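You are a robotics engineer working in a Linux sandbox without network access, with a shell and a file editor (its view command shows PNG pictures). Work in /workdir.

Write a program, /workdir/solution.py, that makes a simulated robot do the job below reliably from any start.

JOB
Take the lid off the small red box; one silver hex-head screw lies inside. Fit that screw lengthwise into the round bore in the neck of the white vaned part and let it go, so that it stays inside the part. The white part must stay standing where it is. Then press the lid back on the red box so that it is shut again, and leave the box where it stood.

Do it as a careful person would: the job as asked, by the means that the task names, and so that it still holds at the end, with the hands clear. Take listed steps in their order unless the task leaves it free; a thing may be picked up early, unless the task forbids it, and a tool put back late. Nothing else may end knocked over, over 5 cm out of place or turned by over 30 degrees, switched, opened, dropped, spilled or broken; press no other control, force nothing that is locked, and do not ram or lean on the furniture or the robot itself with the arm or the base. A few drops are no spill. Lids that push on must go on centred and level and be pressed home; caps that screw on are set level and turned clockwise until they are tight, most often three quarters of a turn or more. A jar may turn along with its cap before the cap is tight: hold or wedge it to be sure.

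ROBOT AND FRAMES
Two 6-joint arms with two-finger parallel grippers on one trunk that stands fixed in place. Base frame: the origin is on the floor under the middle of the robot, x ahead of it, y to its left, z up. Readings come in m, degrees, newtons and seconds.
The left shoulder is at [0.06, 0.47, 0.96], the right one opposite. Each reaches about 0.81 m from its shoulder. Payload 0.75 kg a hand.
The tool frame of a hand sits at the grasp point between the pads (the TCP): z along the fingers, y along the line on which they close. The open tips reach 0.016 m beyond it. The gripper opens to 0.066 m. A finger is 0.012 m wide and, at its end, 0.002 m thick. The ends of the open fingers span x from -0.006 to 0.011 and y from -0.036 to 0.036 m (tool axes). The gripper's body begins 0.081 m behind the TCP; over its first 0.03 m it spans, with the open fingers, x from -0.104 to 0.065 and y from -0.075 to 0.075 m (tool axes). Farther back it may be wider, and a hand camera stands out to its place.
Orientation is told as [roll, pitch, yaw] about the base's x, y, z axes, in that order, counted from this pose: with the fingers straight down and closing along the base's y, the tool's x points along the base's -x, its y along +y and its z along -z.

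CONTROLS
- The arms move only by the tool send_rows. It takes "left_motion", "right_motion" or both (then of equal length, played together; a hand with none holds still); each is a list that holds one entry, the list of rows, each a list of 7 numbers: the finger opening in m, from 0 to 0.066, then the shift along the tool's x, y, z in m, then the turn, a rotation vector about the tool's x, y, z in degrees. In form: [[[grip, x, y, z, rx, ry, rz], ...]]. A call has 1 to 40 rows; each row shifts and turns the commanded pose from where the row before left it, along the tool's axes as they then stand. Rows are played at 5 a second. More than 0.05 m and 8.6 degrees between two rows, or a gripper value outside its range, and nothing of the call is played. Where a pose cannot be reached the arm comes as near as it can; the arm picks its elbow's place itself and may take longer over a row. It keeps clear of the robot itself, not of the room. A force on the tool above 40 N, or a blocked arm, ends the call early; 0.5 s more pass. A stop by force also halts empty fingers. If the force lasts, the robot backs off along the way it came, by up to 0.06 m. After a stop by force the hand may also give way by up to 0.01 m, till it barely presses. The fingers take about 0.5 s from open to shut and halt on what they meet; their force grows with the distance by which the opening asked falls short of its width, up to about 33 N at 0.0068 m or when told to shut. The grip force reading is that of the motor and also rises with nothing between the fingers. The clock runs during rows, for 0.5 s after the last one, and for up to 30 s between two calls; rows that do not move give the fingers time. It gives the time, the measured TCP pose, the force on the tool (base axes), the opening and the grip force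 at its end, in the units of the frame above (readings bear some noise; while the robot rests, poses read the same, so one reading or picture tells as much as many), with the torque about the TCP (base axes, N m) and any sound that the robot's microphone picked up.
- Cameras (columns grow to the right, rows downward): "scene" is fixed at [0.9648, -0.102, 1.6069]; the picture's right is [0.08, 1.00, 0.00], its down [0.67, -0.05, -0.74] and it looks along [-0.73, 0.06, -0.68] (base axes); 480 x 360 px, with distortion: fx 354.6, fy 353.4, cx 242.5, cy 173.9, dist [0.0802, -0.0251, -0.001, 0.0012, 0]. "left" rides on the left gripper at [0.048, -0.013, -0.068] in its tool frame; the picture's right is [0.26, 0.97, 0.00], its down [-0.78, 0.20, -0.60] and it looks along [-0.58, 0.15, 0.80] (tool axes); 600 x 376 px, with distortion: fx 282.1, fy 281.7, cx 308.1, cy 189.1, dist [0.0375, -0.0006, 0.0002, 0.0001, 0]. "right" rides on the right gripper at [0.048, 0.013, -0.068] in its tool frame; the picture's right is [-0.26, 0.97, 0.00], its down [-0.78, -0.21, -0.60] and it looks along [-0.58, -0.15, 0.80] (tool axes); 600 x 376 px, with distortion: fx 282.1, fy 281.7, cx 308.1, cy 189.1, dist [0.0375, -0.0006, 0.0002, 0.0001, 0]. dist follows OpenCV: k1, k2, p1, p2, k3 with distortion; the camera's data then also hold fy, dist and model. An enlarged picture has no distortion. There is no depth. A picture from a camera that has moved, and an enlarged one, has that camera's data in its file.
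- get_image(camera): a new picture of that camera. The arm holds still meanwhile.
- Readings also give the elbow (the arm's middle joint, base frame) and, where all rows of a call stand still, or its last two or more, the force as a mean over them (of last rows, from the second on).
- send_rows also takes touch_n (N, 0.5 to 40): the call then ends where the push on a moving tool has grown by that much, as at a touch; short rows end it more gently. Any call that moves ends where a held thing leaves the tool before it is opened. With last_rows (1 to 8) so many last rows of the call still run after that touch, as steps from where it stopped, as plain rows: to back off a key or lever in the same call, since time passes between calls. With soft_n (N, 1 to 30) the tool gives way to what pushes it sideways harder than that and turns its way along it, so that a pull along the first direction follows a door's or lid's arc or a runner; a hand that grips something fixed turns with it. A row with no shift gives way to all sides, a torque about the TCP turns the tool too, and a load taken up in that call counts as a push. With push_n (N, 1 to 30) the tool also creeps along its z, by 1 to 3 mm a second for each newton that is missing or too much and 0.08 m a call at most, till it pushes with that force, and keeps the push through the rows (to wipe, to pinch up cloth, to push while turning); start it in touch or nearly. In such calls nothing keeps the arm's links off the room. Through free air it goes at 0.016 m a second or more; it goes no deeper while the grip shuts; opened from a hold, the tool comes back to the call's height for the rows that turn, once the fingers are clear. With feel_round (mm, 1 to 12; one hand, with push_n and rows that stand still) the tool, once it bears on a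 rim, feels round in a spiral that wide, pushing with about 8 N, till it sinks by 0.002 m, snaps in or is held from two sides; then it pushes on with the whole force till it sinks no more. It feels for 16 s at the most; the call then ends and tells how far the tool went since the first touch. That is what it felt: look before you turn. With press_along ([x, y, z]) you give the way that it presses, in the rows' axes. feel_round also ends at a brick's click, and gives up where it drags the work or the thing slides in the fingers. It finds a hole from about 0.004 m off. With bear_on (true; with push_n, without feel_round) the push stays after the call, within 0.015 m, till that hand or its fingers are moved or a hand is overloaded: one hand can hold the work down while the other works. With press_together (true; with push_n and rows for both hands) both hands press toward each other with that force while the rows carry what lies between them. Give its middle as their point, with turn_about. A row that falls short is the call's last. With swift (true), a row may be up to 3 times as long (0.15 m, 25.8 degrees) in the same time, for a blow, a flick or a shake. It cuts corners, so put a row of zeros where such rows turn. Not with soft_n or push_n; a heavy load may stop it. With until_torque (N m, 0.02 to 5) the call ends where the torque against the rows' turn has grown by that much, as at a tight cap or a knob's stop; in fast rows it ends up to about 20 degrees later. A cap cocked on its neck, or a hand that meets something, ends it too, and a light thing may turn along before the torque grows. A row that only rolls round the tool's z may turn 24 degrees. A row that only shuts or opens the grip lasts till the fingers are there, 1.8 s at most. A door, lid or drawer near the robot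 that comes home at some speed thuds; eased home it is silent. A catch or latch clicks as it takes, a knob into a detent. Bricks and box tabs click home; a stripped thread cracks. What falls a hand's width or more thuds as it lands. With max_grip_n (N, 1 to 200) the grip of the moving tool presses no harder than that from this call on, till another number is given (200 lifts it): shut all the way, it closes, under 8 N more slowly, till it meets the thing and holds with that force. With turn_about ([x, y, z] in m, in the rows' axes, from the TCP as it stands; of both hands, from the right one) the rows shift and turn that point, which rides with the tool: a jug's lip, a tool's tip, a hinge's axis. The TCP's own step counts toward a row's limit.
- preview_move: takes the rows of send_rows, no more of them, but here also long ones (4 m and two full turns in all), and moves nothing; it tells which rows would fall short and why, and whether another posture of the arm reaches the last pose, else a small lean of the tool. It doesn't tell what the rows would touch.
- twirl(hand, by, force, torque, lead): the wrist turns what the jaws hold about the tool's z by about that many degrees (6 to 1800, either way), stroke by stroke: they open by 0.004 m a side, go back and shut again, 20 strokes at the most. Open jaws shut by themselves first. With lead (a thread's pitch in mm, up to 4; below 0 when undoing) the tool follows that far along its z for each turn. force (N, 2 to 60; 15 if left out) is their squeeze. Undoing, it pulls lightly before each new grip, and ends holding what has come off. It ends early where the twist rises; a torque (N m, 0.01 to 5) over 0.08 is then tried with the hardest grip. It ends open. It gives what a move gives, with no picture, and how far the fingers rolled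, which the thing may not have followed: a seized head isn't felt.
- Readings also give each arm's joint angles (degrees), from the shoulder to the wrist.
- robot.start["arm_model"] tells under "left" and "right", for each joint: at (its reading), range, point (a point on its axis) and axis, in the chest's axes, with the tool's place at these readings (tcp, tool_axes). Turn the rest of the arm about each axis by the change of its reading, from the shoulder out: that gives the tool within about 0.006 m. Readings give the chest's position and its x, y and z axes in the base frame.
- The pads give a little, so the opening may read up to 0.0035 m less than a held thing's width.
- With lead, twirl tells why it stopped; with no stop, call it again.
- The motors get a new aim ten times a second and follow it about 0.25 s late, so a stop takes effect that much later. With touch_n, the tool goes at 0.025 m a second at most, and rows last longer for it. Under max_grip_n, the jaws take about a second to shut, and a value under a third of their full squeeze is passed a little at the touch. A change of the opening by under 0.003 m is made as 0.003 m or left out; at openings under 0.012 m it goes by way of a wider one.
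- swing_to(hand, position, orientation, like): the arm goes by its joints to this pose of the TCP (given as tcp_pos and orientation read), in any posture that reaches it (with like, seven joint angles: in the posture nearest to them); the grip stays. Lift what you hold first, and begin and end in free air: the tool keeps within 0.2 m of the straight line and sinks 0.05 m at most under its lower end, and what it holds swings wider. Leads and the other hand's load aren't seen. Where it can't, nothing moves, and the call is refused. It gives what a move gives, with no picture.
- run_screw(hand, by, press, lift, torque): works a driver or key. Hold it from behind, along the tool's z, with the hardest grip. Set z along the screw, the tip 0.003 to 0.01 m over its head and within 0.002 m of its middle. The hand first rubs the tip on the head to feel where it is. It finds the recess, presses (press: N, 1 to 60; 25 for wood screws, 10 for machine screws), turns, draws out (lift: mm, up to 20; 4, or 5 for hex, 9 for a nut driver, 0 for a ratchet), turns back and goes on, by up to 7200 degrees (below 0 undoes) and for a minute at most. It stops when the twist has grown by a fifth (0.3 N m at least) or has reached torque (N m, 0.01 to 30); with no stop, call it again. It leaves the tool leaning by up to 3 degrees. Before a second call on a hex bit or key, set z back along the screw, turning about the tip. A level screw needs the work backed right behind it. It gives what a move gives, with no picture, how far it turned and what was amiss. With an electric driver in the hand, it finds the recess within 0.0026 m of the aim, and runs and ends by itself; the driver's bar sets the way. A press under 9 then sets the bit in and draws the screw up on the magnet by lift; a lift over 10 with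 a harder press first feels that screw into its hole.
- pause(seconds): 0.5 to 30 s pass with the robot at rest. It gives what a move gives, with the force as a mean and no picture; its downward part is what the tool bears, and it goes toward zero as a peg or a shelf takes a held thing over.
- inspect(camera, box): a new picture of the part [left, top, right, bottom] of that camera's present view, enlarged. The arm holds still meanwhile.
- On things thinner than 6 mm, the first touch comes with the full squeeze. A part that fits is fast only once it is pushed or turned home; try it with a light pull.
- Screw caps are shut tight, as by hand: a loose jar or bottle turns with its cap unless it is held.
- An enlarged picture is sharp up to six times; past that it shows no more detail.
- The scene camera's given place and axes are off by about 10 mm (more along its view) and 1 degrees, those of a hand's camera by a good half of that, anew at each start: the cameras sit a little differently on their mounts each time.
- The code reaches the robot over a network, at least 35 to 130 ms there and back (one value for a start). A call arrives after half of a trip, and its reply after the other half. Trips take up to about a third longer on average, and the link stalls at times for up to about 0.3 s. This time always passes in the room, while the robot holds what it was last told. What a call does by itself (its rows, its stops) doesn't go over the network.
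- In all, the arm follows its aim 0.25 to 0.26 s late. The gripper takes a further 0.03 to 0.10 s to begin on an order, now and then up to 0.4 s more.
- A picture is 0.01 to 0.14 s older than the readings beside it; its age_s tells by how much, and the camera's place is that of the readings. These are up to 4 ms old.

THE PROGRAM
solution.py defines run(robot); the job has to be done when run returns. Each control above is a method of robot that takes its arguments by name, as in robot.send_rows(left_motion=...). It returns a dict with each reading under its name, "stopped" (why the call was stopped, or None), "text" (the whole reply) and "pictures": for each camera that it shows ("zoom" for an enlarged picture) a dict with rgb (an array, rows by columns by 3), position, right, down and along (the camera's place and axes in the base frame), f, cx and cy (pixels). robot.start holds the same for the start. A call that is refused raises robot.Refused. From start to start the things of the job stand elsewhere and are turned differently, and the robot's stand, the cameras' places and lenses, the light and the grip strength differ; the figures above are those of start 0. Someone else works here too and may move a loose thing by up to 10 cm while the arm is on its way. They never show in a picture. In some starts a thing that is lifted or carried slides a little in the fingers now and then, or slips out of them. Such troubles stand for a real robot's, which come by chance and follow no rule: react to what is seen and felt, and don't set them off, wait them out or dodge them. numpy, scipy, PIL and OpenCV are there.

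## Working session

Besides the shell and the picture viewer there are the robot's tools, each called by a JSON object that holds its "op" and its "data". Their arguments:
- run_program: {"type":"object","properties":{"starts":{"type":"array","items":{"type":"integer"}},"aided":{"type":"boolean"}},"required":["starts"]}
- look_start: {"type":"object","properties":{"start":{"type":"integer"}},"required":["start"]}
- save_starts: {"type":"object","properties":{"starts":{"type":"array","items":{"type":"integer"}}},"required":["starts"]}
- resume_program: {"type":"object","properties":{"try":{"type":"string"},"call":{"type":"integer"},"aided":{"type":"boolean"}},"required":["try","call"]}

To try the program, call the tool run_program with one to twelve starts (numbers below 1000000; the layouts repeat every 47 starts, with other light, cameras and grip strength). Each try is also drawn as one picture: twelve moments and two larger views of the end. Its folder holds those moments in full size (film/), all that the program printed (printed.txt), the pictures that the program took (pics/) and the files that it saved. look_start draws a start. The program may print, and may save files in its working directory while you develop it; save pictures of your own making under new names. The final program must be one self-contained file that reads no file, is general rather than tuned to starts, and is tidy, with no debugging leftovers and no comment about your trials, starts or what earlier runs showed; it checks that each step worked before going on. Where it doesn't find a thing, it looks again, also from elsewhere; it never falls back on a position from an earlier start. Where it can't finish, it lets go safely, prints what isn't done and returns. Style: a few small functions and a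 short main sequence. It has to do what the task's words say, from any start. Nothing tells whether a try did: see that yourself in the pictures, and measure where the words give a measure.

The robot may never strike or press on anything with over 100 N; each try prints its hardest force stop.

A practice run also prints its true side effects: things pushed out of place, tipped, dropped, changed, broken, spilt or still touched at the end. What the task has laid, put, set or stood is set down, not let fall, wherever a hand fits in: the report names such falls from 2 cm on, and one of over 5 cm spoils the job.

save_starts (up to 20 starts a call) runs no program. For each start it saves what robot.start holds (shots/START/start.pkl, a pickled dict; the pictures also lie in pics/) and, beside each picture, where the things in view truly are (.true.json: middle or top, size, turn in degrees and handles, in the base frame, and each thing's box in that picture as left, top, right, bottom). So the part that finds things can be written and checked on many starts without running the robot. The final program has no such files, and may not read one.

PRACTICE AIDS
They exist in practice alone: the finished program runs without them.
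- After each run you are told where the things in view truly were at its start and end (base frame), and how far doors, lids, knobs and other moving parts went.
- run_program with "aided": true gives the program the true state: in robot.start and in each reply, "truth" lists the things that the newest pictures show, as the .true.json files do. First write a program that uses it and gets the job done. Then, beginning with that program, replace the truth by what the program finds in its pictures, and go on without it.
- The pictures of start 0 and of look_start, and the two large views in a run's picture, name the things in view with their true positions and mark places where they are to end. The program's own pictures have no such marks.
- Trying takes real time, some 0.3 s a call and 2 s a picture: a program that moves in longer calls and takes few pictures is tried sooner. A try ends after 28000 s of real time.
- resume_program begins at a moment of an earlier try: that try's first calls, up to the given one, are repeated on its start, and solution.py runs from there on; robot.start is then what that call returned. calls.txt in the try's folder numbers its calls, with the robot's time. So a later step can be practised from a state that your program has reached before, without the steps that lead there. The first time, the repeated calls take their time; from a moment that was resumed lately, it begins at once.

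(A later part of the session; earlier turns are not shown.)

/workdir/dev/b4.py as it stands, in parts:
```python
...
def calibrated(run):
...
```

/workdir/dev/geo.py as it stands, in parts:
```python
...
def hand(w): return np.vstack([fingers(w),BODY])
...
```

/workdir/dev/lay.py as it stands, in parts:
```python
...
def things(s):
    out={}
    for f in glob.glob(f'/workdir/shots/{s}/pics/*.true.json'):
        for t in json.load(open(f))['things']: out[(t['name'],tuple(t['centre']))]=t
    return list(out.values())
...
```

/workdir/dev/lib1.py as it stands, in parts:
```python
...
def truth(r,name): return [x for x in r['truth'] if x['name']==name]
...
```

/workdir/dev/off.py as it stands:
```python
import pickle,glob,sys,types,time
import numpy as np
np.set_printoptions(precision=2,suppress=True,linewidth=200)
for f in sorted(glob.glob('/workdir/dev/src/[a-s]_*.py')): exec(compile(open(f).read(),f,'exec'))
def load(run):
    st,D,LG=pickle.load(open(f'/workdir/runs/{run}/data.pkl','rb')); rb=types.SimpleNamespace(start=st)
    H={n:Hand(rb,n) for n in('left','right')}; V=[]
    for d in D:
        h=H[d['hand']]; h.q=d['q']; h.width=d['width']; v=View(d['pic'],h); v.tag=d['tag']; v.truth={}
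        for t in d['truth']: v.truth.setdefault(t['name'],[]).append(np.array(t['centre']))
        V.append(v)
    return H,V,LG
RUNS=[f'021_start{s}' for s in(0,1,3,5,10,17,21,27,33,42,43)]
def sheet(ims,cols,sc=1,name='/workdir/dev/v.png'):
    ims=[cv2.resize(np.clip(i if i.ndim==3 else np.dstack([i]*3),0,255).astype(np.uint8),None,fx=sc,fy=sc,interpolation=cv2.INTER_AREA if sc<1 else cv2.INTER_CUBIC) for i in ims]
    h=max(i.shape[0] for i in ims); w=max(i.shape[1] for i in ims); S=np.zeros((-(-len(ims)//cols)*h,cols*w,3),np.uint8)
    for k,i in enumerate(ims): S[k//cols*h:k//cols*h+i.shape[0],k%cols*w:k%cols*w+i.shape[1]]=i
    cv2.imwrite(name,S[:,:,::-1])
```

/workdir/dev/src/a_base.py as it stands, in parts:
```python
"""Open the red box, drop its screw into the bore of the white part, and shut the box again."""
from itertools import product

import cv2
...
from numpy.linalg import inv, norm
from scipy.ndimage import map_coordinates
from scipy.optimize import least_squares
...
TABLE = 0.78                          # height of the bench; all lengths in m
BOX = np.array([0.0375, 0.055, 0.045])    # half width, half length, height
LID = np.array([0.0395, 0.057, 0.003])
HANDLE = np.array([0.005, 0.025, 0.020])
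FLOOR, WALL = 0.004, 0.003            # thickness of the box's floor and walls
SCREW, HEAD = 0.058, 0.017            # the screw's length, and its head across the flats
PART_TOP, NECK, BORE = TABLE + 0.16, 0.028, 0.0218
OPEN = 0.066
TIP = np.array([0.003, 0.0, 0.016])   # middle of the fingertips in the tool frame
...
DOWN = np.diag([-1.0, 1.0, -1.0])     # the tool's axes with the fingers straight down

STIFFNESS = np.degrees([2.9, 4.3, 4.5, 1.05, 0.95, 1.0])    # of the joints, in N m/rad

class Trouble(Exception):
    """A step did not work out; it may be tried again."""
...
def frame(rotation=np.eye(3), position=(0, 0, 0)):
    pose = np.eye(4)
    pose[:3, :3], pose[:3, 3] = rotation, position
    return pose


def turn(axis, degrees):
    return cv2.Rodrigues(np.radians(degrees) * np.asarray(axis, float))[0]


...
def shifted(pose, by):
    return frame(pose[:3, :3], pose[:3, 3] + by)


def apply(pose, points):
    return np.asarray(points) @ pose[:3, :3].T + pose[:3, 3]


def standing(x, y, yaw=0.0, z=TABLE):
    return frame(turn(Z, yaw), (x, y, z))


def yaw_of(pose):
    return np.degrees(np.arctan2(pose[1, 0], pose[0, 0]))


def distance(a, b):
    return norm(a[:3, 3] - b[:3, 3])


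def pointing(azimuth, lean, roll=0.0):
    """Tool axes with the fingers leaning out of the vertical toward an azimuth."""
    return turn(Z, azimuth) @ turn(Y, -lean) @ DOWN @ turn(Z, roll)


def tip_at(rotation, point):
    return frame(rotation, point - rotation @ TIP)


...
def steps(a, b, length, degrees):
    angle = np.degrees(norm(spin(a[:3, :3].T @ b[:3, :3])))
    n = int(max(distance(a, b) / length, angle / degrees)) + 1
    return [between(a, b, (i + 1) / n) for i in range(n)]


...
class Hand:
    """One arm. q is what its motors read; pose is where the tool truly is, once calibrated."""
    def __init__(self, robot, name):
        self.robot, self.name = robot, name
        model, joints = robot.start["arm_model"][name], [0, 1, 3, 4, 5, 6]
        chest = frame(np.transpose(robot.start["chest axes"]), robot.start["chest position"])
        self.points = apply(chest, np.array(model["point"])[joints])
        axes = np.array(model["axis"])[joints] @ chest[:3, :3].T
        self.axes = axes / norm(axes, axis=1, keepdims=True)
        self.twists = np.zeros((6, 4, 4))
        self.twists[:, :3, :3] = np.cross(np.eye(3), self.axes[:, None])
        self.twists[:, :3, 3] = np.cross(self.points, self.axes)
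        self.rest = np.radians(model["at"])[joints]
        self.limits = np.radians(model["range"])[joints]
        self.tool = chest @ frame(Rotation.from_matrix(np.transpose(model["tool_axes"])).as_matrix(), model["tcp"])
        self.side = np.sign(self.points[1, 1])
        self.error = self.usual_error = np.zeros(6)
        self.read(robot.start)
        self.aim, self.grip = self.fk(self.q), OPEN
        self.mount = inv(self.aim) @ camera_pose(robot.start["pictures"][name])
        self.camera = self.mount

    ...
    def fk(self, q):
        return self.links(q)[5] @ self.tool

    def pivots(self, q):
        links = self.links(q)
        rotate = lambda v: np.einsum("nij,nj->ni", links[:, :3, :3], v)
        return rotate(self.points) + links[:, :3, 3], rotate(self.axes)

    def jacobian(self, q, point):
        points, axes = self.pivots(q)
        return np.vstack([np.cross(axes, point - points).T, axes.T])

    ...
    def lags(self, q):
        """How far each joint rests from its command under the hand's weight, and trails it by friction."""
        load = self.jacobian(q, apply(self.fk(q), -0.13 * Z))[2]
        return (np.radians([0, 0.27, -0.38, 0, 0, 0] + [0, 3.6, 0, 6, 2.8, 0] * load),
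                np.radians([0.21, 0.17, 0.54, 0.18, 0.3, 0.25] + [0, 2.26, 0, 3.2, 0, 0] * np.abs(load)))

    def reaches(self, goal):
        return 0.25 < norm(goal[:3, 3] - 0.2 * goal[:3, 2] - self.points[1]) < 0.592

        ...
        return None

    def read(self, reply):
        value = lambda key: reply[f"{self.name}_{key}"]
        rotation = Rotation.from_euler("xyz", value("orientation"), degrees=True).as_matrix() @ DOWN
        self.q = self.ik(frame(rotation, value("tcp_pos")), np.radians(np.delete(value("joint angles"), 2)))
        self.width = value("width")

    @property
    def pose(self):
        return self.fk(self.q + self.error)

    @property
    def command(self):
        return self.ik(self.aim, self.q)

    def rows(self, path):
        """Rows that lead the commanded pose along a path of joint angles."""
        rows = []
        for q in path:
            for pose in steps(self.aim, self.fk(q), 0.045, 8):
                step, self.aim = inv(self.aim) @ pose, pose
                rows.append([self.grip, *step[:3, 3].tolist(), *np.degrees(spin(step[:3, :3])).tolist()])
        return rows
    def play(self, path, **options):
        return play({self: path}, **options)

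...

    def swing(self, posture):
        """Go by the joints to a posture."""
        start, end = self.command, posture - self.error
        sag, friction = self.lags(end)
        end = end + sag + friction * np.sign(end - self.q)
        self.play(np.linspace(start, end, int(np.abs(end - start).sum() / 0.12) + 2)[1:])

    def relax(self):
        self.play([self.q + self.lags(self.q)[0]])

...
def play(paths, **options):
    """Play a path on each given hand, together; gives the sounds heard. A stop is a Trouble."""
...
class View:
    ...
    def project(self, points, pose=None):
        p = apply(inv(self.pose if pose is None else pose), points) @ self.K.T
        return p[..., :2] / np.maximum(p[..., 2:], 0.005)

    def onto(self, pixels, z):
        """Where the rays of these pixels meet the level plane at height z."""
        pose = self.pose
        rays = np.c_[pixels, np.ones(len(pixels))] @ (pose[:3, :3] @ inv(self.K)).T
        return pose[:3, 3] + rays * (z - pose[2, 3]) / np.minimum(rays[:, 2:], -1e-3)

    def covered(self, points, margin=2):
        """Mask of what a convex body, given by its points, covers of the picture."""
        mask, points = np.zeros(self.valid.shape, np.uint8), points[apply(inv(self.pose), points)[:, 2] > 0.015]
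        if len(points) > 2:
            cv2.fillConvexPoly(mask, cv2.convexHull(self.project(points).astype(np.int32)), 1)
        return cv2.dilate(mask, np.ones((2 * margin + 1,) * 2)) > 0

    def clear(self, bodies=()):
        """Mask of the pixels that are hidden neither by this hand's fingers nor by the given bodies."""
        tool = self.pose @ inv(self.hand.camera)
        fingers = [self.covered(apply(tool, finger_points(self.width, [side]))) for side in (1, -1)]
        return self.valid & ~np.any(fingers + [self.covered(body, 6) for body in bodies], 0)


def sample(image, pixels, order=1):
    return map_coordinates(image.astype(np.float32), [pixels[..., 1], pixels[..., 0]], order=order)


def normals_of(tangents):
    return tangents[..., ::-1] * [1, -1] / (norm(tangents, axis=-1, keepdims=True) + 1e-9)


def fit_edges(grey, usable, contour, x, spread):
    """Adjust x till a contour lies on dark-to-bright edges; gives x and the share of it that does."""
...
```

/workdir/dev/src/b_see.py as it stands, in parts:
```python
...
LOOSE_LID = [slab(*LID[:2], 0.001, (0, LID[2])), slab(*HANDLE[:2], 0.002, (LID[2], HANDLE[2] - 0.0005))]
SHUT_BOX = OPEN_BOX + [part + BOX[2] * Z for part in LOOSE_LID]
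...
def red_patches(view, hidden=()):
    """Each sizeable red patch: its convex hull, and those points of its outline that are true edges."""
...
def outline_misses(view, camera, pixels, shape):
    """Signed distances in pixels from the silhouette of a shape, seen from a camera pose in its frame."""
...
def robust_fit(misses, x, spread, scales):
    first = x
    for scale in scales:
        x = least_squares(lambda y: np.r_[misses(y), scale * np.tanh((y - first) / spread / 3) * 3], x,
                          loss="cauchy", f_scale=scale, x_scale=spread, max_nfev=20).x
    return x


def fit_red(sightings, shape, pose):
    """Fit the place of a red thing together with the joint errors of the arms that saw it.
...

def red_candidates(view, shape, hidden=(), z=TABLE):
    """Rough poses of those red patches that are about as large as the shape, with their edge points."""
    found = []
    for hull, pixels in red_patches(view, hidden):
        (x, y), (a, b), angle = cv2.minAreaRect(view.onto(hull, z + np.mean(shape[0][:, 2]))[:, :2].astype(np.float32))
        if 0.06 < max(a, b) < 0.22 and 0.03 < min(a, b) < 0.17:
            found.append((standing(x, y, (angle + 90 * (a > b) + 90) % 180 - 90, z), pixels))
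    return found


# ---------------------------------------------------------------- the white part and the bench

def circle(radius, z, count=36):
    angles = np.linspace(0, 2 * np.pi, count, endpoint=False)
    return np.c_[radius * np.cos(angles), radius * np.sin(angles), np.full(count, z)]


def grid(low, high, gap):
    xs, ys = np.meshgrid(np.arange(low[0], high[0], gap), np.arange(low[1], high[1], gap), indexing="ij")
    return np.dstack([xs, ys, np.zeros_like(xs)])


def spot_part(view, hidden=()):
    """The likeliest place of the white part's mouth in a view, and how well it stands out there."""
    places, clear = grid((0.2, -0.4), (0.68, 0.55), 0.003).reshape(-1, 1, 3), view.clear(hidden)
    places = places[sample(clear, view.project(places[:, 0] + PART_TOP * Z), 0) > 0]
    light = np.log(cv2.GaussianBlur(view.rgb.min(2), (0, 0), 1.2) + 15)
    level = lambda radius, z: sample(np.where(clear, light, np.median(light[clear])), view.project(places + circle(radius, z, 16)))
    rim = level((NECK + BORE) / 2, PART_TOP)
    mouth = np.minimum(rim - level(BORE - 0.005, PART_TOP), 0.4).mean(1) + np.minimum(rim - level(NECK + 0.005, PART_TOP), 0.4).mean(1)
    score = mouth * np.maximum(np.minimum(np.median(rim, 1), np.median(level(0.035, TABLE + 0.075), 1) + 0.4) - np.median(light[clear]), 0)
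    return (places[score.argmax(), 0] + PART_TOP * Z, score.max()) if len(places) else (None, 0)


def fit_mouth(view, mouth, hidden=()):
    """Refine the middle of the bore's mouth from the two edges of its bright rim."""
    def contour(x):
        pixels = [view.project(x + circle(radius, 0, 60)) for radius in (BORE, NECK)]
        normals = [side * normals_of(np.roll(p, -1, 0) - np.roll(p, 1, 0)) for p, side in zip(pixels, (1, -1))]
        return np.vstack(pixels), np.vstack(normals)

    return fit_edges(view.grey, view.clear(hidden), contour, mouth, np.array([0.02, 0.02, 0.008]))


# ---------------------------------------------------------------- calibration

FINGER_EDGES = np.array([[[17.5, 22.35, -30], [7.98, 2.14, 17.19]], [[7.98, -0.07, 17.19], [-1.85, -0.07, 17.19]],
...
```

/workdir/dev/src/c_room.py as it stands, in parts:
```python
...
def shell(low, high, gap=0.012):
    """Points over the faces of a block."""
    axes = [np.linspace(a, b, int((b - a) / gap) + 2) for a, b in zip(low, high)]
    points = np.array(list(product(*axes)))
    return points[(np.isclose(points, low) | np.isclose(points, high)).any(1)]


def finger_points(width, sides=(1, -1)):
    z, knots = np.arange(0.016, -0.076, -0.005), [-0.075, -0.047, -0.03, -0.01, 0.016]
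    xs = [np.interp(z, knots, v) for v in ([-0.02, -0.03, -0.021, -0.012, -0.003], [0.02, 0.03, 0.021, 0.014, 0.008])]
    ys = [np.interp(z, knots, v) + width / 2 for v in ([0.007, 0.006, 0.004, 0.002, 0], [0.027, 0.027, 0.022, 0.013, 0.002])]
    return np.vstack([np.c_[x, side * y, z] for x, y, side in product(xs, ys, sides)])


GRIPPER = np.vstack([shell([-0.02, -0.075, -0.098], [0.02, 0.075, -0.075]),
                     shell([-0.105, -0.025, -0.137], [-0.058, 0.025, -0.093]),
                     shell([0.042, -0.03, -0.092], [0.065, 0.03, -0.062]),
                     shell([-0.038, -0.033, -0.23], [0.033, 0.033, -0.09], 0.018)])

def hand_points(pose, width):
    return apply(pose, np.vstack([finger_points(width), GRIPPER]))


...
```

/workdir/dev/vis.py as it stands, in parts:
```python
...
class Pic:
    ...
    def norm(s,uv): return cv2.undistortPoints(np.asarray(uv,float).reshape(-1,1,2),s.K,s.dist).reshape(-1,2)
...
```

```bash
cd /workdir && sed -i 's/PART_TOP, NECK, BORE = TABLE + 0.16, 0.028, 0.0218/PART_TOP, NECK, BORE = TABLE + 0.16, 0.029, 0.0215/' dev/src/a_base.py && python3 - <<'EOF'
p='/workdir/dev/src/b_see.py'; s=open(p).read()
s=s.replace("zip(pixels, (1, -1))]\n        return np.vstack(pixels)","zip(pixels, (-1, 1))]\n        return np.vstack(pixels)")
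s=s.replace('''# ---------------------------------------------------------------- calibration
''','''BENCH = grid((0.1, -0.6), (0.8, 0.65), 0.005) + TABLE * Z


def bare_bench(view, seeds):
    """Which cells of BENCH a view shows as part of the smooth surface that runs round the seed points."""
    soft = cv2.GaussianBlur(np.log(view.grey + 20), (0, 0), 1.2)
    smooth = (np.hypot(*np.gradient(soft)) < 0.012) & view.clear()
    labels = cv2.connectedComponents(cv2.erode(smooth.astype(np.uint8), np.ones((3, 3))))[1]
    votes = np.bincount(sample(labels, view.project(seeds), 0).astype(int))
    bench = np.isin(labels, [label for label in np.flatnonzero(votes >= 6) if label])
    return sample(cv2.dilate(bench.astype(np.uint8), np.ones((7, 7))), view.project(BENCH), 0) > 0


# ---------------------------------------------------------------- calibration
''')
open(p,'w').write(s)
EOF
cat > dev/b7.py <<'EOF'
exec(open('/workdir/dev/b4.py').read().split("if __name__")[0])
ims=[]
for run in RUNS:
    if run[-2:] in('t5','43'): continue
    H,V,pose=calibrated(run); VV=[v for v in V if v.tag=='survey']
    out=[]
    for v in VV:
        m,s=spot_part(v); x,sh=fit_mouth(v,m); out.append((s,m,x,sh))
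    s,m,x,sh=max(out,key=lambda o:o[0]); w=[v.truth['calibration master'][0] for v in V if 'calibration master' in v.truth][0]
    print(run,'%.2f %.2f'%(s,sh),(x-w)*1e3-[0,0,80],[round(o[3],2) for o in out])
    seeds=np.vstack([pose[:3,3]+circle(.08,0),m+circle(.07,-.16)])
    B=np.sum([bare_bench(v,seeds) for v in V if v.tag!='low'],0)
    mos=np.zeros(BENCH.shape); cnt=np.zeros(BENCH.shape[:2])
    for v in VV:
        px=v.project(BENCH); c=sample(v.clear(),px,0)>0; mos+=np.dstack([sample(v.rgb[...,k],px) for k in range(3)])*c[...,None]; cnt+=c
    mos/=np.maximum(cnt,1)[...,None]; B1=np.sum([bare_bench(v,seeds) for v in VV],0)
    ims+=[mos[::-1,::-1],np.dstack([(B1>0)*200.,(B>0)*200.,(B>1)*200.])[::-1,::-1]]
sheet(ims,4,1.5)
EOF
python3 dev/b7.py
```

```text
021_start0 0.27 0.83 [-2.24  4.42  1.21] [np.float64(0.46), np.float64(0.12), np.float64(0.83), np.float64(0.03), np.float64(0.1), np.float64(0.02)]
021_start1 0.46 0.96 [ 0.71 -0.76  0.87] [np.float64(0.96), np.float64(0.94), np.float64(0.06), np.float64(0.05), np.float64(0.07), np.float64(0.07)]
021_start3 0.54 0.93 [ 4.4  -5.18  2.18] [np.float64(0.93), np.float64(0.11), np.float64(0.07), np.float64(0.93), np.float64(0.07), np.float64(0.04)]
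021_start10 0.56 0.95 [ 7.59  4.55 -0.78] [np.float64(0.95), np.float64(0.88), np.float64(0.07), np.float64(0.08), np.float64(0.09), np.float64(0.07)]
021_start17 0.51 0.89 [-2.5   0.16  0.62] [np.float64(0.89), np.float64(0.7), np.float64(0.08), np.float64(0.13), np.float64(0.06), np.float64(0.1)]
021_start21 0.51 0.97 [-3.82 -1.15  2.6 ] [np.float64(0.53), np.float64(0.98), np.float64(0.62), np.float64(0.08), np.float64(0.1), np.float64(0.09)]
021_start27 0.54 0.89 [ 0.71 -0.83  2.12] [np.float64(0.89), np.float64(0.95), np.float64(0.32), np.float64(0.17), np.float64(0.08), np.float64(0.08)]
021_start33 0.24 0.60 [-8.01 -1.32  3.32] [np.float64(0.16), np.float64(0.1), np.float64(0.06), np.float64(0.6), np.float64(0.02), np.float64(0.04)]
021_start42 0.56 0.93 [-3.63 -0.05  3.54] [np.float64(0.06), np.float64(0.07), np.float64(0.09), np.float64(0.92), np.float64(0.05), np.float64(0.05)]
```

View /workdir/dev/v.png

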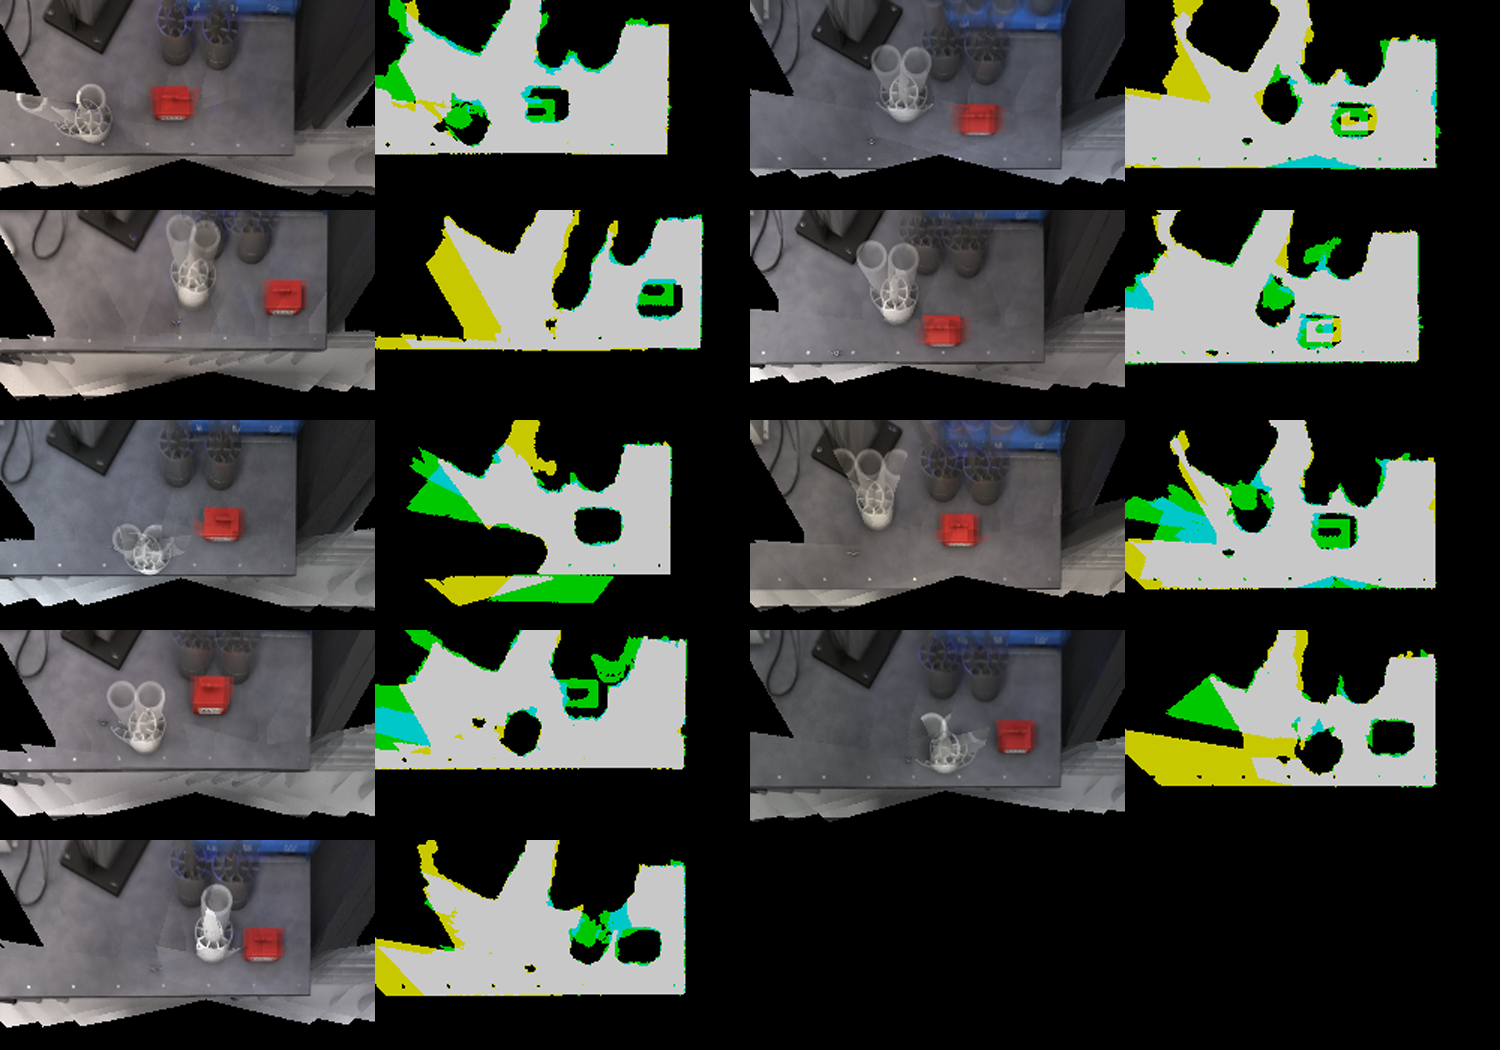

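```bash
cd /workdir && python3 - <<'EOF'
import pickle,numpy as np
st=pickle.load(open('shots/1/start.pkl','rb'))
for n in('left','right'):
    m=st['arm_model'][n]; print(n,np.array(m['range']).tolist()); print(np.array(m['axis']).round(2).tolist())
print(st['text'][:1500])
EOF
cat runs/021_start5/printed.txt | head -30; ls runs/021_start5; grep -h -i "heard" runs/*/printed.txt | sed 's/.*heard/heard/' | cut -c1-80 | sort | uniq -c
```

```text
left [[-175.0, 175.0], [-104.0, 70.0], [0.0, 0.0], [2.0, 178.0], [-175.0, 175.0], [-105.0, 126.0], [-175.0, 175.0]]
[[0.0, 0.0, -1.0], [0.87, 0.5, 0.0], [0.0, 0.0, 0.0], [0.87, 0.5, 0.0], [-0.47, 0.82, -0.32], [0.87, 0.5, -0.0], [0.01, -0.01, 1.0]]
right [[-175.0, 175.0], [-104.0, 70.0], [0.0, 0.0], [2.0, 178.0], [-175.0, 175.0], [-105.0, 126.0], [-175.0, 175.0]]
[[0.0, 0.0, 1.0], [-0.86, 0.51, 0.0], [0.0, 0.0, 0.0], [-0.86, 0.51, 0.0], [0.49, 0.83, 0.26], [-0.86, 0.51, 0.0], [-0.01, -0.01, -1.0]]
time_s: 0.0
left_tcp_pos: [0.2729, 0.0992, 1.1258]
left_orientation: [0.7, 0.4, -0.1]
left_contact_force: [0.2, -0.5, 0.5]
left_wrist_torque: [0.03, 0.01, -0.04]
left_width: 0.066
left_grip_force: 0.1
left_joint angles: [60.1, 17.4, 0.0, 53.8, 0.0, 109.7, 60.0]
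left_elbow: [0.133, 0.343, 1.229]
right_tcp_pos: [0.2572, -0.1337, 1.1266]
right_orientation: [-0.5, 0.4, 0.1]
right_contact_force: [-0.4, 0.3, 0.3]
right_wrist_torque: [-0.06, 0.0, 0.01]
right_width: 0.066
right_grip_force: 0.2
right_joint angles: [59.6, 8.3, 0.0, 66.6, 0.1, 105.7, 59.5]
right_elbow: [0.112, -0.3821, 1.2479]
chest position: [0.0001, 0.0, 0.9601]
chest axes: [[1.0, -0.0002, 0.0], [0.0002, 1.0, 0.0], [0.0, 0.0, 1.0]]
left high 23
left low 15
right high 16
right low 2
calls.txt
data.pkl
film
film.png
pics
printed.txt
solution.py
      3 heard: pop
      1 heard: pop']
      1 heard: snap']
```

```bash
cd /workdir && python3 - <<'EOF'
p='dev/src/a_base.py'; s=open(p).read()
s=s.replace("from itertools import product\n","from itertools import permutations, product\n")
s=s.replace("from scipy.ndimage import map_coordinates","from scipy.ndimage import distance_transform_edt, map_coordinates")
s=s.replace("        self.aim, self.grip = self.fk(self.q), OPEN\n","        self.aim, self.grip, self.load = self.fk(self.q), OPEN, NOTHING\n")
s=s.replace("STIFFNESS = ","NOTHING = np.zeros((0, 3))\nSTIFFNESS = ")
s=s.replace("\n\nNOTHING","\nNOTHING")
old=s[s.index("    def swing(self, posture):"):s.index("    def relax(self):")]
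new='''    def swing(self, *postures):
        """Go by the joints through these postures."""
        path, last = [self.command], self.q
        for q in np.array(postures) - self.error:
            sag, friction = self.lags(q)
            end, last = q + sag + friction * np.sign(q - last), q
            path += list(np.linspace(path[-1], end, int(np.abs(end - path[-1]).sum() / 0.12) + 2)[1:])
        self.play(path[1:])

    def pushing(self, force, point):
        """How far the command must lead the joints for the hand to exert this force at a point."""
        bend = self.jacobian(self.angles, point)[:3].T @ force / STIFFNESS
        sag, friction = self.lags(self.q)
        return bend + sag + friction * np.clip(bend / 0.005, -1, 1)

'''
s=s.replace(old,new)
s=s.replace('''    @property
    def pose(self):
        return self.fk(self.q + self.error)
''','''    @property
    def angles(self):
        return self.q + self.error

    @property
    def pose(self):
        return self.fk(self.angles)
''')
open(p,'w').write(s)

p='dev/src/b_see.py'; s=open(p).read()
old=s[s.index("def red_candidates"):s.index("# ---------------------------------------------------------------- the white part")]
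new='''def recognise(view, shape, near=None, hidden=()):
    """The pose, joint errors and edge points of the red patch that has this shape; None if there is none."""
    corners, fits = np.vstack(shape), []
    for hull, pixels in red_patches(view, hidden):
        middle = view.onto(hull, TABLE + corners[:, 2].mean()).mean(0)
        if norm(middle - (view.pose if near is None else near)[:3, 3]) > (0.8 if near is None else 0.16):
            continue
        for yaw in (0, 60, -60):
            pose, errors, miss = fit_red([(view, pixels)], shape, standing(*middle[:2], yaw + (0 if near is None else yaw_of(near))))
            seen = view.project(apply(pose, corners), view.hand.fk(view.q + errors[view.hand]) @ view.hand.camera)
            share = cv2.contourArea(hull) / cv2.contourArea(cv2.convexHull(seen.astype(np.float32)))
            if miss < 1.2 and 0.6 < share < 1.15 and np.abs(errors[view.hand] - view.hand.usual_error).max() < 0.12:
                fits.append((miss, pose, errors[view.hand], pixels))
                if miss < 0.5:
                    break
    return min(fits, key=lambda fit: fit[0])[1:] if fits else None


def fit_held_lid(view, expected):
    """The lid's pose in the frame of the hand that holds it."""
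    patches = red_patches(view)
    if not patches:
        raise Trouble("the lid is not in the hand")
    pixels = max(patches, key=lambda patch: cv2.contourArea(patch[0]))[1]
    grasp = frame(position=HANDLE[2] / 2 * Z)
    place = lambda x: expected @ grasp @ frame(cv2.Rodrigues(x[3:])[0], x[:3]) @ inv(grasp)
    misses = lambda x: outline_misses(view, inv(place(x)) @ view.hand.camera, pixels, LOOSE_LID[:1])
    x = robust_fit(misses, np.zeros(6), np.array([0.004, 0.003, 0.004, 0.04, 0.08, 0.08]), (20, 5, 2, 0.7))
    note("held lid", x[:3] * 1e3, np.degrees(x[3:]), np.percentile(np.abs(misses(x)), [50, 70, 90]))  # dbg
    if np.median(np.abs(misses(x))) > 1.5:
        raise Trouble("the lid is not in the hand")
    return place(x)


def find_screw(view, floor, mask):
    """The pose of the bright, screw-sized streak within a mask, lying at this height; its head is toward +y."""
    light = cv2.GaussianBlur(view.rgb.min(2), (0, 0), 0.8)
    if mask.sum() < 500:
        return None
    bright = ((light > 1.5 * np.median(light[mask]) + 12) & mask).astype(np.uint8)
    count, labels = cv2.connectedComponents(cv2.morphologyEx(bright, cv2.MORPH_CLOSE, np.ones((7, 7))))
    found = []
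    for label in range(1, count):
        points = view.onto(np.argwhere(labels == label)[:, ::-1], floor + HEAD / 2)[:, :2]
        if len(points) > 60:
            axes = np.linalg.svd(points - points.mean(0), full_matrices=False)[2]
            along, across = axes @ points.T
            low, high = np.percentile(along, [0.5, 99.5])
            breadth = np.ptp(np.percentile(across, [2, 98]))
            note("   streak", round(high - low, 4), round(breadth, 4), len(points))  # dbg
            if abs(high - low - SCREW) < 0.014 and 0.004 < breadth < 0.026:
                middle = np.array([(low + high) / 2, np.median(across)]) @ axes
                head = axes[0] * np.sign(across[along > (low + high) / 2].std() - across[along < (low + high) / 2].std())
                found.append((abs(high - low - SCREW), standing(*middle, np.degrees(np.arctan2(-head[0], head[1])), floor)))
    return min(found, key=lambda item: item[0])[1] if found else None


'''
s=s.replace(old,new)
s=s.replace('''def spot_part(view, hidden=()):
    """The likeliest place of the white part's mouth in a view, and how well it stands out there."""
    places, clear = grid((0.2, -0.4), (0.68, 0.55), 0.003).reshape(-1, 1, 3), view.clear(hidden)
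''','''def spot_mouth(view, around, span, hidden):
    """The likeliest place of the white part's mouth in a view, and how well it stands out there."""
    places, clear = grid(around[:2] - span, around[:2] + span, 0.003).reshape(-1, 1, 3), view.clear(hidden)
''')
old=s[s.index("def fit_mouth"):s.index("BENCH = ")]
new='''def find_mouth(view, around, span, hidden=()):
    """The middle of the bore's mouth, from the two edges of its bright rim; None if it does not show."""
    def contour(x):
        pixels = [view.project(x + circle(radius, 0, 60)) for radius in (BORE, NECK)]
        normals = [side * normals_of(np.roll(p, -1, 0) - np.roll(p, 1, 0)) for p, side in zip(pixels, (-1, 1))]
        return np.vstack(pixels), np.vstack(normals)

    mouth, score = spot_mouth(view, around, span, hidden)
    if score < 0.15:
        note("   no mouth", round(score, 2))  # dbg
        return None
    mouth, share = fit_edges(view.grey, view.clear(hidden), contour, mouth, np.array([0.02, 0.02, 0.008]))
    note("   mouth", mouth * 1e3, round(score, 2), round(share, 2))  # dbg
    return mouth if share > 0.45 and abs(mouth[2] - PART_TOP) < 0.025 else None


'''
s=s.replace(old,new)
s=s.replace("BENCH = grid((0.1, -0.6), (0.8, 0.65), 0.005) + TABLE * Z","CELL = 0.005\nBENCH = grid((0.1, -0.6), (0.8, 0.65), CELL) + TABLE * Z")
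old=s[s.index("def bare_bench"):s.index("# ---------------------------------------------------------------- calibration")]
new='''def bare_bench(view, seeds, box):
    """Which cells of BENCH a view shows as the smooth surface that runs round the seed points, or as the box."""
    soft = cv2.GaussianBlur(np.log(view.grey + 20), (0, 0), 1.2)
    smooth = (np.hypot(*np.gradient(soft)) < 0.012) & view.clear()
    labels = cv2.connectedComponents(cv2.erode(smooth.astype(np.uint8), np.ones((3, 3))))[1]
    votes = np.bincount(sample(labels, view.project(seeds), 0).astype(int))
    bench = np.isin(labels, [label for label in np.flatnonzero(votes >= 6) if label]) | view.covered(box) & view.clear()
    return sample(cv2.dilate(bench.astype(np.uint8), np.ones((7, 7))), view.project(BENCH), 0) > 0


def map_bench(views, box, mouth):
    """Two maps of distances: to whatever is not bare bench, and to the large unknown things that stand on it."""
    seeds = np.vstack([box[:3, 3] + circle(0.08, 0), [p for p in circle(0.07, TABLE) + mouth * [1, 1, 0] if p[0] > mouth[0]]])
    bare = np.any([bare_bench(view, seeds, apply(box, np.vstack(SHUT_BOX))) for view in views], 0)
    wider_than = lambda mask, size: cv2.morphologyEx(mask.astype(np.uint8), cv2.MORPH_OPEN, cv2.getStructuringElement(
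        cv2.MORPH_ELLIPSE, (int(size / CELL),) * 2)) > 0
    taken = wider_than(~bare, 0.016)
    tall = wider_than(taken & (np.cumsum(bare, 0) > 4) & (norm(BENCH[..., :2] - mouth[:2], axis=2) > 0.08), 0.056)
    return [CELL * distance_transform_edt(~mask) for mask in (taken, tall)]


def lookup(distances, points):
    return map_coordinates(distances, ((points[:, :2] - BENCH[0, 0, :2]) / CELL).T, order=0, mode="nearest")


'''
s=s.replace(old,new); open(p,'w').write(s)

p='dev/src/c_room.py'; s=open(p).read()
s=s[:s.index("def hand_points")]+'''SLABS = {"box": np.array([LID[0], LID[1], BOX[2] + HANDLE[2]]), "lid": np.array([LID[0], LID[1], HANDLE[2]])}
LID_POINTS = shell(LID * [-1, -1, 0], LID, 0.02)
SCREW_POINTS = shell([-HEAD / 2, -SCREW / 2, 0.002], [HEAD / 2, SCREW / 2, HEAD], 0.02)
FOREARM = np.array([[radius * c, radius * s, along] for radius, (c, s, _), along in product([0.04], circle(1, 0, 8), np.arange(0, 0.25, 0.03))])


def body(hand, q, width=None):
    """Points over an arm from the forearm to the fingertips."""
    points, axes = hand.pivots(q)
    across = np.cross(axes[2], axes[3])
    forearm = frame(np.c_[axes[2], across, axes[3] * np.sign(axes[3] @ (points[2] - points[4]))], points[4])
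    tool = np.vstack([finger_points(hand.grip if width is None else width), GRIPPER])
    return np.vstack([apply(hand.fk(q), tool), apply(forearm, FOREARM)])


def outside(excess):
    """Signed distance from a solid, given how far each point lies beyond each of its faces."""
    return norm(np.maximum(excess, 0), axis=1) + np.minimum(excess.max(1), 0)


def from_block(points, pose, size):
    p = apply(inv(pose), points)
    return outside(np.c_[np.abs(p[:, :2]) - size[:2], p[:, 2] - size[2], -p[:, 2]]).min()


def from_part(points, mouth):
    """Clearance from the white part: a wide foot and a narrow neck."""
    return min(outside(np.c_[norm(points[:, :2] - mouth[:2], axis=1) - radius, points[:, 2] - mouth[2] + below]).min()
               for radius, below in ((0.05, 0.09), (NECK + 0.003, 0)))


class Cell:
    """The two hands, and what is known of the things on the bench."""

    def __init__(self, robot):
        self.hands = [Hand(robot, "left"), Hand(robot, "right")]
        self.box = self.lid = self.mouth = self.home = self.free = self.tall = None
        self.shut = True

    def other(self, hand):
        return self.hands[hand is self.hands[0]]

    def gap(self, points):
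        """Clearance from the bench, the things that stand on it (but for the red ones) and what hangs over it."""
        above = points[:, 2] - PART_TOP
        gaps = [(points[:, 2] - TABLE).min() + 0.008, np.max([0.52, 0.10, 1.08] - points, axis=1).min()]
        if self.tall is None:
            return min(*gaps, above.min())
        return min(*gaps, np.maximum(lookup(self.tall, points), above).min(), from_part(points, self.mouth))

    def red_gap(self, points):
        poses = {"box": self.box, "lid": self.lid}
        return min([from_block(points, pose, SLABS[name]) for name, pose in poses.items() if pose is not None], default=1)

    def room_for(self, pose, margin):
        """Whether the bench is bare under a box or lid at this pose."""
        points = apply(pose, LID_POINTS)
        return lookup(self.free, points).min() > margin and from_part(points, self.mouth) > 0.02

    def posture(self, hand, pose, width, margin=0.015, tips=True, beside=None):
        """Joint angles for a pose, if it is in reach with a bent wrist and clear of things; else None."""
        q = hand.posture(pose)
        if q is None or abs(q[4]) < 0.25:
            return None
        points = body(hand, q, width)
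        points = points if tips else points[norm(points - pose[:3, 3], axis=1) > 0.045]
        if self.gap(points) < margin or beside is not None and beside.query(points)[0].min() < margin:
            return None
        return q


def home(hand):
    return frame(DOWN, (0.27, 0.36 * hand.side, 1.12))


def travel(cell, hand, goal):
    """Swing to a posture, by way of raised postures where things are in the way."""
    other = cell.other(hand)
    beside = cKDTree(body(other, other.angles))

    def gap(q):
        points = np.vstack([body(hand, q), apply(hand.fk(q), hand.load)])
        return min(cell.gap(points), cell.red_gap(points), beside.query(points, distance_upper_bound=0.05)[0].min() - 0.005)

    raised = lambda q, degrees: q - np.radians([0, degrees, 0, 0, 0, 0])
    need = min(0.025, gap(hand.angles), gap(goal)) - 0.004
    for detour, (first, last) in product(([], [hand.posture(home(hand))]), sorted(product((0, 8, 18, 30), repeat=2), key=sum)):
        way = [hand.angles, raised(hand.angles, first), *detour, raised(goal, last), goal]
        if all(gap(q) > need for a, b in zip(way, way[1:]) for q in np.linspace(a, b, int(np.abs(b - a).sum() / 0.07) + 1)):
            return hand.swing(*[b for a, b in zip(way, way[1:]) if np.any(a != b)] or [goal])
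    raise Trouble(f"the {hand.name} hand has no clear way")


def park(cell, hand):
    travel(cell, hand, hand.posture(home(hand)))


def view_pose(hand, rotation, target, length):
    """The pose from which the camera sees a target at this distance, just ahead of the fingertips."""
    ray = turn(Y, -19) @ Z
    return frame(rotation, target - rotation @ (hand.camera[:3, 3] * [1, 0, 1] + length * ray))


def outlooks(cell, hand, target, lengths, height=TABLE):
    """Clear postures that keep the hand above a height and show a target, each with the camera's place."""
    found = []
    for azimuth, lean, roll in product((-30, 0, 30), (0, 20, 40, 55), (-50, 0, 50, -130, 130)):
        for length in lengths:
            pose = view_pose(hand, pointing(hand.azimuth(target) + azimuth, lean, roll), target, length)
            if hand.reaches(pose) and apply(pose, np.vstack([TIP, GRIPPER]))[:, 2].min() > height + 0.03:
                q = cell.posture(hand, pose, hand.grip, 0.03)
                if q is not None and cell.red_gap(body(hand, q)) > 0.03:
                    found.append((q, (pose @ hand.camera)[:3, 3]))
                    break
    return found
'''
open(p,'w').write(s)
EOF
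cat > dev/src/d_plan.py <<'EOF'

# ---------------------------------------------------------------- choosing poses

def first(items):
    return next((item for item in items if item is not None), None)


def lid_on(box):
    return shifted(box, BOX[2] * Z)


def handle_grips(cell, hand, lid):
    """Ways to pinch the handle by its ends, as tool poses in the lid's frame, the most upright first."""
    for lean, roll in product((0, 12, -12, 24, -24, 34, -34), (0, 180)):
        rotation = pointing(0, lean, roll)
        grip = tip_at(rotation, 0.0135 * Z + 0.008 * rotation[:, 2])
        if handle_posture(cell, hand, lid, grip) is not None:
            yield grip


def handle_posture(cell, hand, lid, grip):
    """The posture for a grip on the handle, if the lid can also be looked at from just behind it."""
    pose = lid @ grip
    if cell.posture(hand, view_pose(hand, pose[:3, :3], lid[:3, 3], 0.15), OPEN) is None:
        return None
    return cell.posture(hand, pose, OPEN)


def wall_push(cell, hand, box, beside):
    """A pose in the box's frame that sets the shut fingers against an end wall, and that wall's inward normal."""
    for skew, end, lean, roll in product((0, 15, -15, 28, -28, 40, -40), (1, -1), (62, 54), (35, -35, 0, 60, -60)):
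        inward = -end * Y
        push = tip_at(pointing(-90 * end + skew, lean, roll), -inward * (BOX[1] + 0.002) + 0.031 * Z)
        poses = [box @ shifted(push, -0.012 * inward), view_pose(hand, (box @ push)[:3, :3], apply(box, 0.04 * Z), 0.2), box @ push]
        if all(map(hand.reaches, poses)) and all(cell.posture(hand, p, 0, 0.014, beside=beside) is not None for p in poses):
            return push, inward
    return None


def wall_gap(points):
    """How far points in the box's frame keep inside its walls."""
    low = points[points[:, 2] < BOX[2] + 0.002]
    return (BOX[:2] - WALL - np.abs(low[:, :2])).min()


def screw_grips(screw, box=None):
    """Ways to pinch a lying screw across its shank, as tool poses in its frame, with the opening for each."""
    ways = []
    for end, lean, roll, along in product((1, -1), (0, 12, 24, 32), (0, 180), (-0.018, -0.009, 0, 0.009, 0.016)):
        side = 0 if box is None else np.degrees(np.arctan(apply(inv(screw) @ box, along * Y)[0] / 0.05))
        rotation = turn(Y, side) @ pointing(90 * end, lean, roll)
        grip = tip_at(rotation, along * Y + (0.0085 + 0.002 * abs(side) / 20) * Z + 0.006 * rotation[:, 2])
        gap = 1 if box is None else wall_gap(apply(inv(box) @ screw @ grip, finger_points(0.022)))
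        if gap > -0.002:
            ways.append((min(gap, 0.002) - 0.05 * abs(along + 0.012 * end) - 0.00002 * abs(lean - 20), grip))
    return [grip for _, grip in sorted(ways, key=lambda way: -way[0])]


def insertion(cell, hand, grip):
    """A tool pose, counted from the mouth, that holds a screw so gripped upright with its lower end in the bore."""
    at = lambda pose: shifted(pose, cell.mouth)
    for depth, skew, end in product((0.024, 0.014), (20, -20, 40, -40, 0, 60, -60, 80, -80), (1, -1)):
        upright = frame(turn(X, 90 * end), (SCREW / 2 - depth) * Z) @ shifted(grip, -HEAD / 2 * Z)
        heading = np.degrees(np.arctan2(upright[1, 2], upright[0, 2]))
        pose = frame(turn(Z, hand.azimuth(cell.mouth) + skew - heading)) @ upright
        poses = [at(shifted(pose, (depth + 0.015) * Z)), mouth_view(hand, pose, cell.mouth)]
        if (pose[2, 2] < 0.01 and all(map(hand.reaches, poses)) and cell.posture(hand, at(pose), 0.03, 0.005) is not None
                and all(cell.posture(hand, p, 0.01) is not None for p in poses)):
            return pose, depth
    return None


def mouth_view(hand, pose, mouth):
    """The pose, turned like the given one or tipped down from it, from which the mouth is looked at."""
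    lean = np.degrees(np.arccos(-pose[2, 2]))
    across = np.cross(Z, pose[:3, 2])
    rotation = turn(across / norm(across), max(lean - (68 if pose[2, 0] > 0 else 35), 0)) @ pose[:3, :3]
    return view_pose(hand, rotation, mouth, 0.18)


def screw_plan(cell, hand, screw, box=None):
    """A grip with which this hand can both take the screw and put it into the bore."""
    for grip in screw_grips(screw, box):
        pose = screw @ grip
        poses = [shifted(pose, -0.06 * pose[:3, 2]), view_pose(hand, pose[:3, :3], screw[:3, 3] + 0.02 * Z, 0.17)]
        if (all(map(hand.reaches, poses)) and cell.posture(hand, pose, 0.022, 0.012, tips=False) is not None
                and all(cell.posture(hand, p, 0.022) is not None for p in poses) and insertion(cell, hand, grip)):
            return grip
    return None


def opening_plan(cell):
    """Which hand takes the handle and how, where it sets the box, and how the other hand holds the box there."""
    box, shifts = cell.box, np.arange(-0.18, 0.181, 0.03)
    grips = {hand: list(handle_grips(cell, hand, lid_on(box))) for hand in cell.hands}
    for dx, dy, yaw in sorted(product(shifts[2:8], shifts, (0, 20, -20, 40, -40, 60, -60)),
                              key=lambda s: np.hypot(s[0], s[1]) + abs(s[2]) / 600):
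        stand = standing(box[0, 3] + dx, box[1, 3] + dy, yaw_of(box) + yaw)
        if not all(cell.room_for(pose, 0.004) for pose in steps(box, stand, 0.03, 30)[::-1]) and distance(box, stand) + abs(yaw) > 0.001:
            continue
        for lifter, holder in permutations(cell.hands):
            for grip in grips[lifter][:3]:
                q = handle_posture(cell, lifter, lid_on(stand), grip)
                push = q is not None and wall_push(cell, holder, stand, cKDTree(body(lifter, q, 0.05)))
                if push and any(screw_plan(cell, hand, shifted(stand, FLOOR * Z), stand) is not None for hand in cell.hands):
                    return lifter, grip, stand, push
    raise Trouble("the two hands cannot both reach the box")


def lid_spot(cell, hand, grip):
    """A bare place near the box on which this hand can lay the lid."""
    shifts = np.arange(-0.24, 0.241, 0.02)
    for dx, dy, yaw in sorted(product(shifts, shifts, (0, 25, -25, 50, -50)), key=lambda s: np.hypot(s[0], s[1]) + abs(s[2]) / 1000):
        spot = standing(cell.box[0, 3] + dx, cell.box[1, 3] + dy, yaw_of(hand.pose @ inv(grip)) + yaw)
        if (cell.room_for(spot, 0.012) and from_block(apply(spot, LID_POINTS), cell.box, SLABS["box"]) > 0.03
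                and from_block(apply(spot @ grip, finger_points(OPEN)), cell.box, SLABS["box"]) > 0.015
                and handle_posture(cell, hand, spot, grip) is not None):
            return spot
    raise Trouble("there is no bare place for the lid")
EOF
cat > dev/p2.py <<'EOF'
def note(*a): pass
exec(open('/workdir/dev/off.py').read())
sys.path.insert(0,'/workdir/dev'); from lay import things
def fake(s):
    st=pickle.load(open(f'/workdir/shots/{s}/start.pkl','rb')); c=Cell(types.SimpleNamespace(start=st))
    th=things(s)+(things(s+47) if s+47<60 else []); g=lambda n:sorted({tuple(t['centre'][:2]) for t in th if t['name']==n})
    b=g('parts box')[0]; w=g('calibration master')[0]; cs=[x for x in g('swirler casting') if x[0]<.72]
    nom=min((.38,.43,.48),key=lambda x:abs(x-b[0])) if not cs else round(cs[0][0]-.18,2)
    if not cs: cs=[(nom+.18,-.135),(nom+.19,.005)]
    c.box=standing(*b); c.mouth=np.r_[w,PART_TOP]; P=BENCH[...,:2]
    tall=np.any([norm(P-x,axis=2)<.055 for x in cs],0)|(P[...,0]>nom+.28)
    right=min(max(cs[0][1]-.215,-.43),b[1]-.1)
    taken=tall|(P[...,0]<nom-.16)|(P[...,1]<right)|(norm(P-w,axis=2)<.06)
    c.free,c.tall=[CELL*distance_transform_edt(~m) for m in(taken,tall)]
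    return c
if __name__=='__main__':
  for s in map(int,sys.argv[1:]):
    c=fake(s); t=time.time()
    try:
        A,grip,stand,(push,inw)=opening_plan(c); box=c.box; c.box=stand
        ang=lambda p:(round(np.degrees(np.arctan2(p[1,2],p[0,2]))),round(np.degrees(np.arccos(-p[2,2]))))
        A.q=A.posture(lid_on(stand)@grip); spot=lid_spot(c,A,grip); B=c.other(A)
        print(s,box[:2,3],c.mouth[:2],A.name,'lean',ang(grip)[1],'stand',(stand-box)[:2,3],round(yaw_of(stand)),'push',ang(push),np.degrees(B.posture(stand@push)).round(),'spot',(spot-stand)[:2,3],round(yaw_of(spot)),end=' ')
        for h in c.hands:
            g=screw_plan(c,h,shifted(stand,FLOOR*Z),stand)
            if g is not None: p,d=insertion(c,h,g); print(h.name[0],ang(g),round(g[1,3],3),'ins',ang(p),'up' if p[2,0]>0 else 'down',d,end=' ')
        print(round(time.time()-t,1))
    except Trouble as e: print(s,c.box[:2,3],c.mouth[:2],e,round(time.time()-t,1))
EOF
export OMP_NUM_THREADS=1 OPENBLAS_NUM_THREADS=1; (timeout 500 python3 dev/p2.py 3 7 25 33 42 45 22 43 19 12 34 13 35 39 26 1 36 11 44 8 46 9 20 > /tmp/p1.txt 2>&1 &  timeout 500 python3 dev/p2.py 30 15 17 32 37 40 4 16 21 23 27 29 6 14 24 10 31 28 41 18 0 38 2 5 > /tmp/p2.txt 2>&1; wait); cat /tmp/p1.txt /tmp/p2.txt
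```

```text
3 [ 0.45 -0.23] [0.51 0.01] there is no bare place for the lid 1.4
7 [ 0.4  -0.25] [ 0.48 -0.02] there is no bare place for the lid 0.6
25 [ 0.35 -0.24] [ 0.41 -0.03] there is no bare place for the lid 0.7
33 [ 0.4  -0.23] [ 0.38 -0.  ] there is no bare place for the lid 2.6
42 [ 0.37 -0.22] [ 0.44 -0.06] there is no bare place for the lid 2.3
45 [ 0.43 -0.22] [0.4  0.03] there is no bare place for the lid 0.4
22 [ 0.43 -0.21] [0.48 0.09] there is no bare place for the lid 0.6
43 [ 0.34 -0.2 ] [ 0.4  -0.05] there is no bare place for the lid 4.0
19 [ 0.4  -0.17] [0.48 0.05] there is no bare place for the lid 0.7
12 [ 0.48 -0.15] [0.44 0.03] there is no bare place for the lid 4.6
34 [ 0.43 -0.14] [0.47 0.1 ] there is no bare place for the lid 0.5
13 [ 0.43 -0.13] [0.5  0.14] there is no bare place for the lid 0.5
35 [ 0.43 -0.13] [0.51 0.08] there is no bare place for the lid 0.8
39 [ 0.38 -0.12] [0.33 0.11] there is no bare place for the lid 2.3
26 [ 0.4  -0.12] [0.46 0.05] there is no bare place for the lid 0.7
1 [ 0.38 -0.11] [0.43 0.13] there is no bare place for the lid 0.6
36 [ 0.48 -0.11] [0.47 0.15] there is no bare place for the lid 0.6
11 [ 0.46 -0.1 ] [0.38 0.12] there is no bare place for the lid 2.3
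44 [ 0.38 -0.1 ] [0.39 0.06] there is no bare place for the lid 2.3
8 [ 0.42 -0.1 ] [0.5  0.15] there is no bare place for the lid 0.5
46 [ 0.41 -0.1 ] [0.42 0.07] there is no bare place for the lid 3.1
9 [ 0.45 -0.1 ] [0.5 0.1] there is no bare place for the lid 0.9
20 [ 0.38 -0.1 ] [0.38 0.1 ] there is no bare place for the lid 2.4
30 [ 0.43 -0.1 ] [0.47 0.12] there is no bare place for the lid 0.6
15 [ 0.43 -0.09] [0.45 0.05] there is no bare place for the lid 1.7
17 [ 0.43 -0.09] [0.33 0.15] there is no bare place for the lid 0.4
32 [ 0.35 -0.09] [0.33 0.17] there is no bare place for the lid 0.9
37 [ 0.43 -0.08] [0.45 0.11] there is no bare place for the lid 2.1
40 [ 0.48 -0.07] [0.4  0.18] there is no bare place for the lid 2.6
4 [ 0.43 -0.06] [0.49 0.24] there is no bare place for the lid 0.6
16 [ 0.43 -0.06] [0.54 0.12] there is no bare place for the lid 0.7
21 [ 0.41 -0.05] [0.48 0.22] there is no bare place for the lid 0.9
23 [ 0.45 -0.05] [0.47 0.23] there is no bare place for the lid 0.8
27 [ 0.49 -0.11] [0.43 0.16] there is no bare place for the lid 6.9
29 [ 0.43 -0.05] [0.52 0.12] there is no bare place for the lid 0.6
6 [ 0.43 -0.02] [0.47 0.12] there is no bare place for the lid 0.6
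14 [ 0.43 -0.02] [0.49 0.15] there is no bare place for the lid 0.6
24 [ 0.43 -0.  ] [0.42 0.24] there is no bare place for the lid 0.6
10 [0.37 0.  ] [0.46 0.15] there is no bare place for the lid 0.4
31 [0.45 0.03] [0.46 0.19] there is no bare place for the lid 1.1
28 [0.43 0.04] [0.49 0.27] there is no bare place for the lid 0.5
41 [0.43 0.05] [0.35 0.19] there is no bare place for the lid 0.7
18 [0.43 0.06] [0.42 0.2 ] there is no bare place for the lid 0.6
0 [0.43 0.07] [0.37 0.33] there is no bare place for the lid 0.6
38 [0.38 0.08] [0.43 0.38] there is no bare place for the lid 0.9
2 [0.43 0.11] [0.47 0.25] there is no bare place for the lid 0.5
5 [0.43 0.12] [0.38 0.31] there is no bare place for the lid 0.7
```

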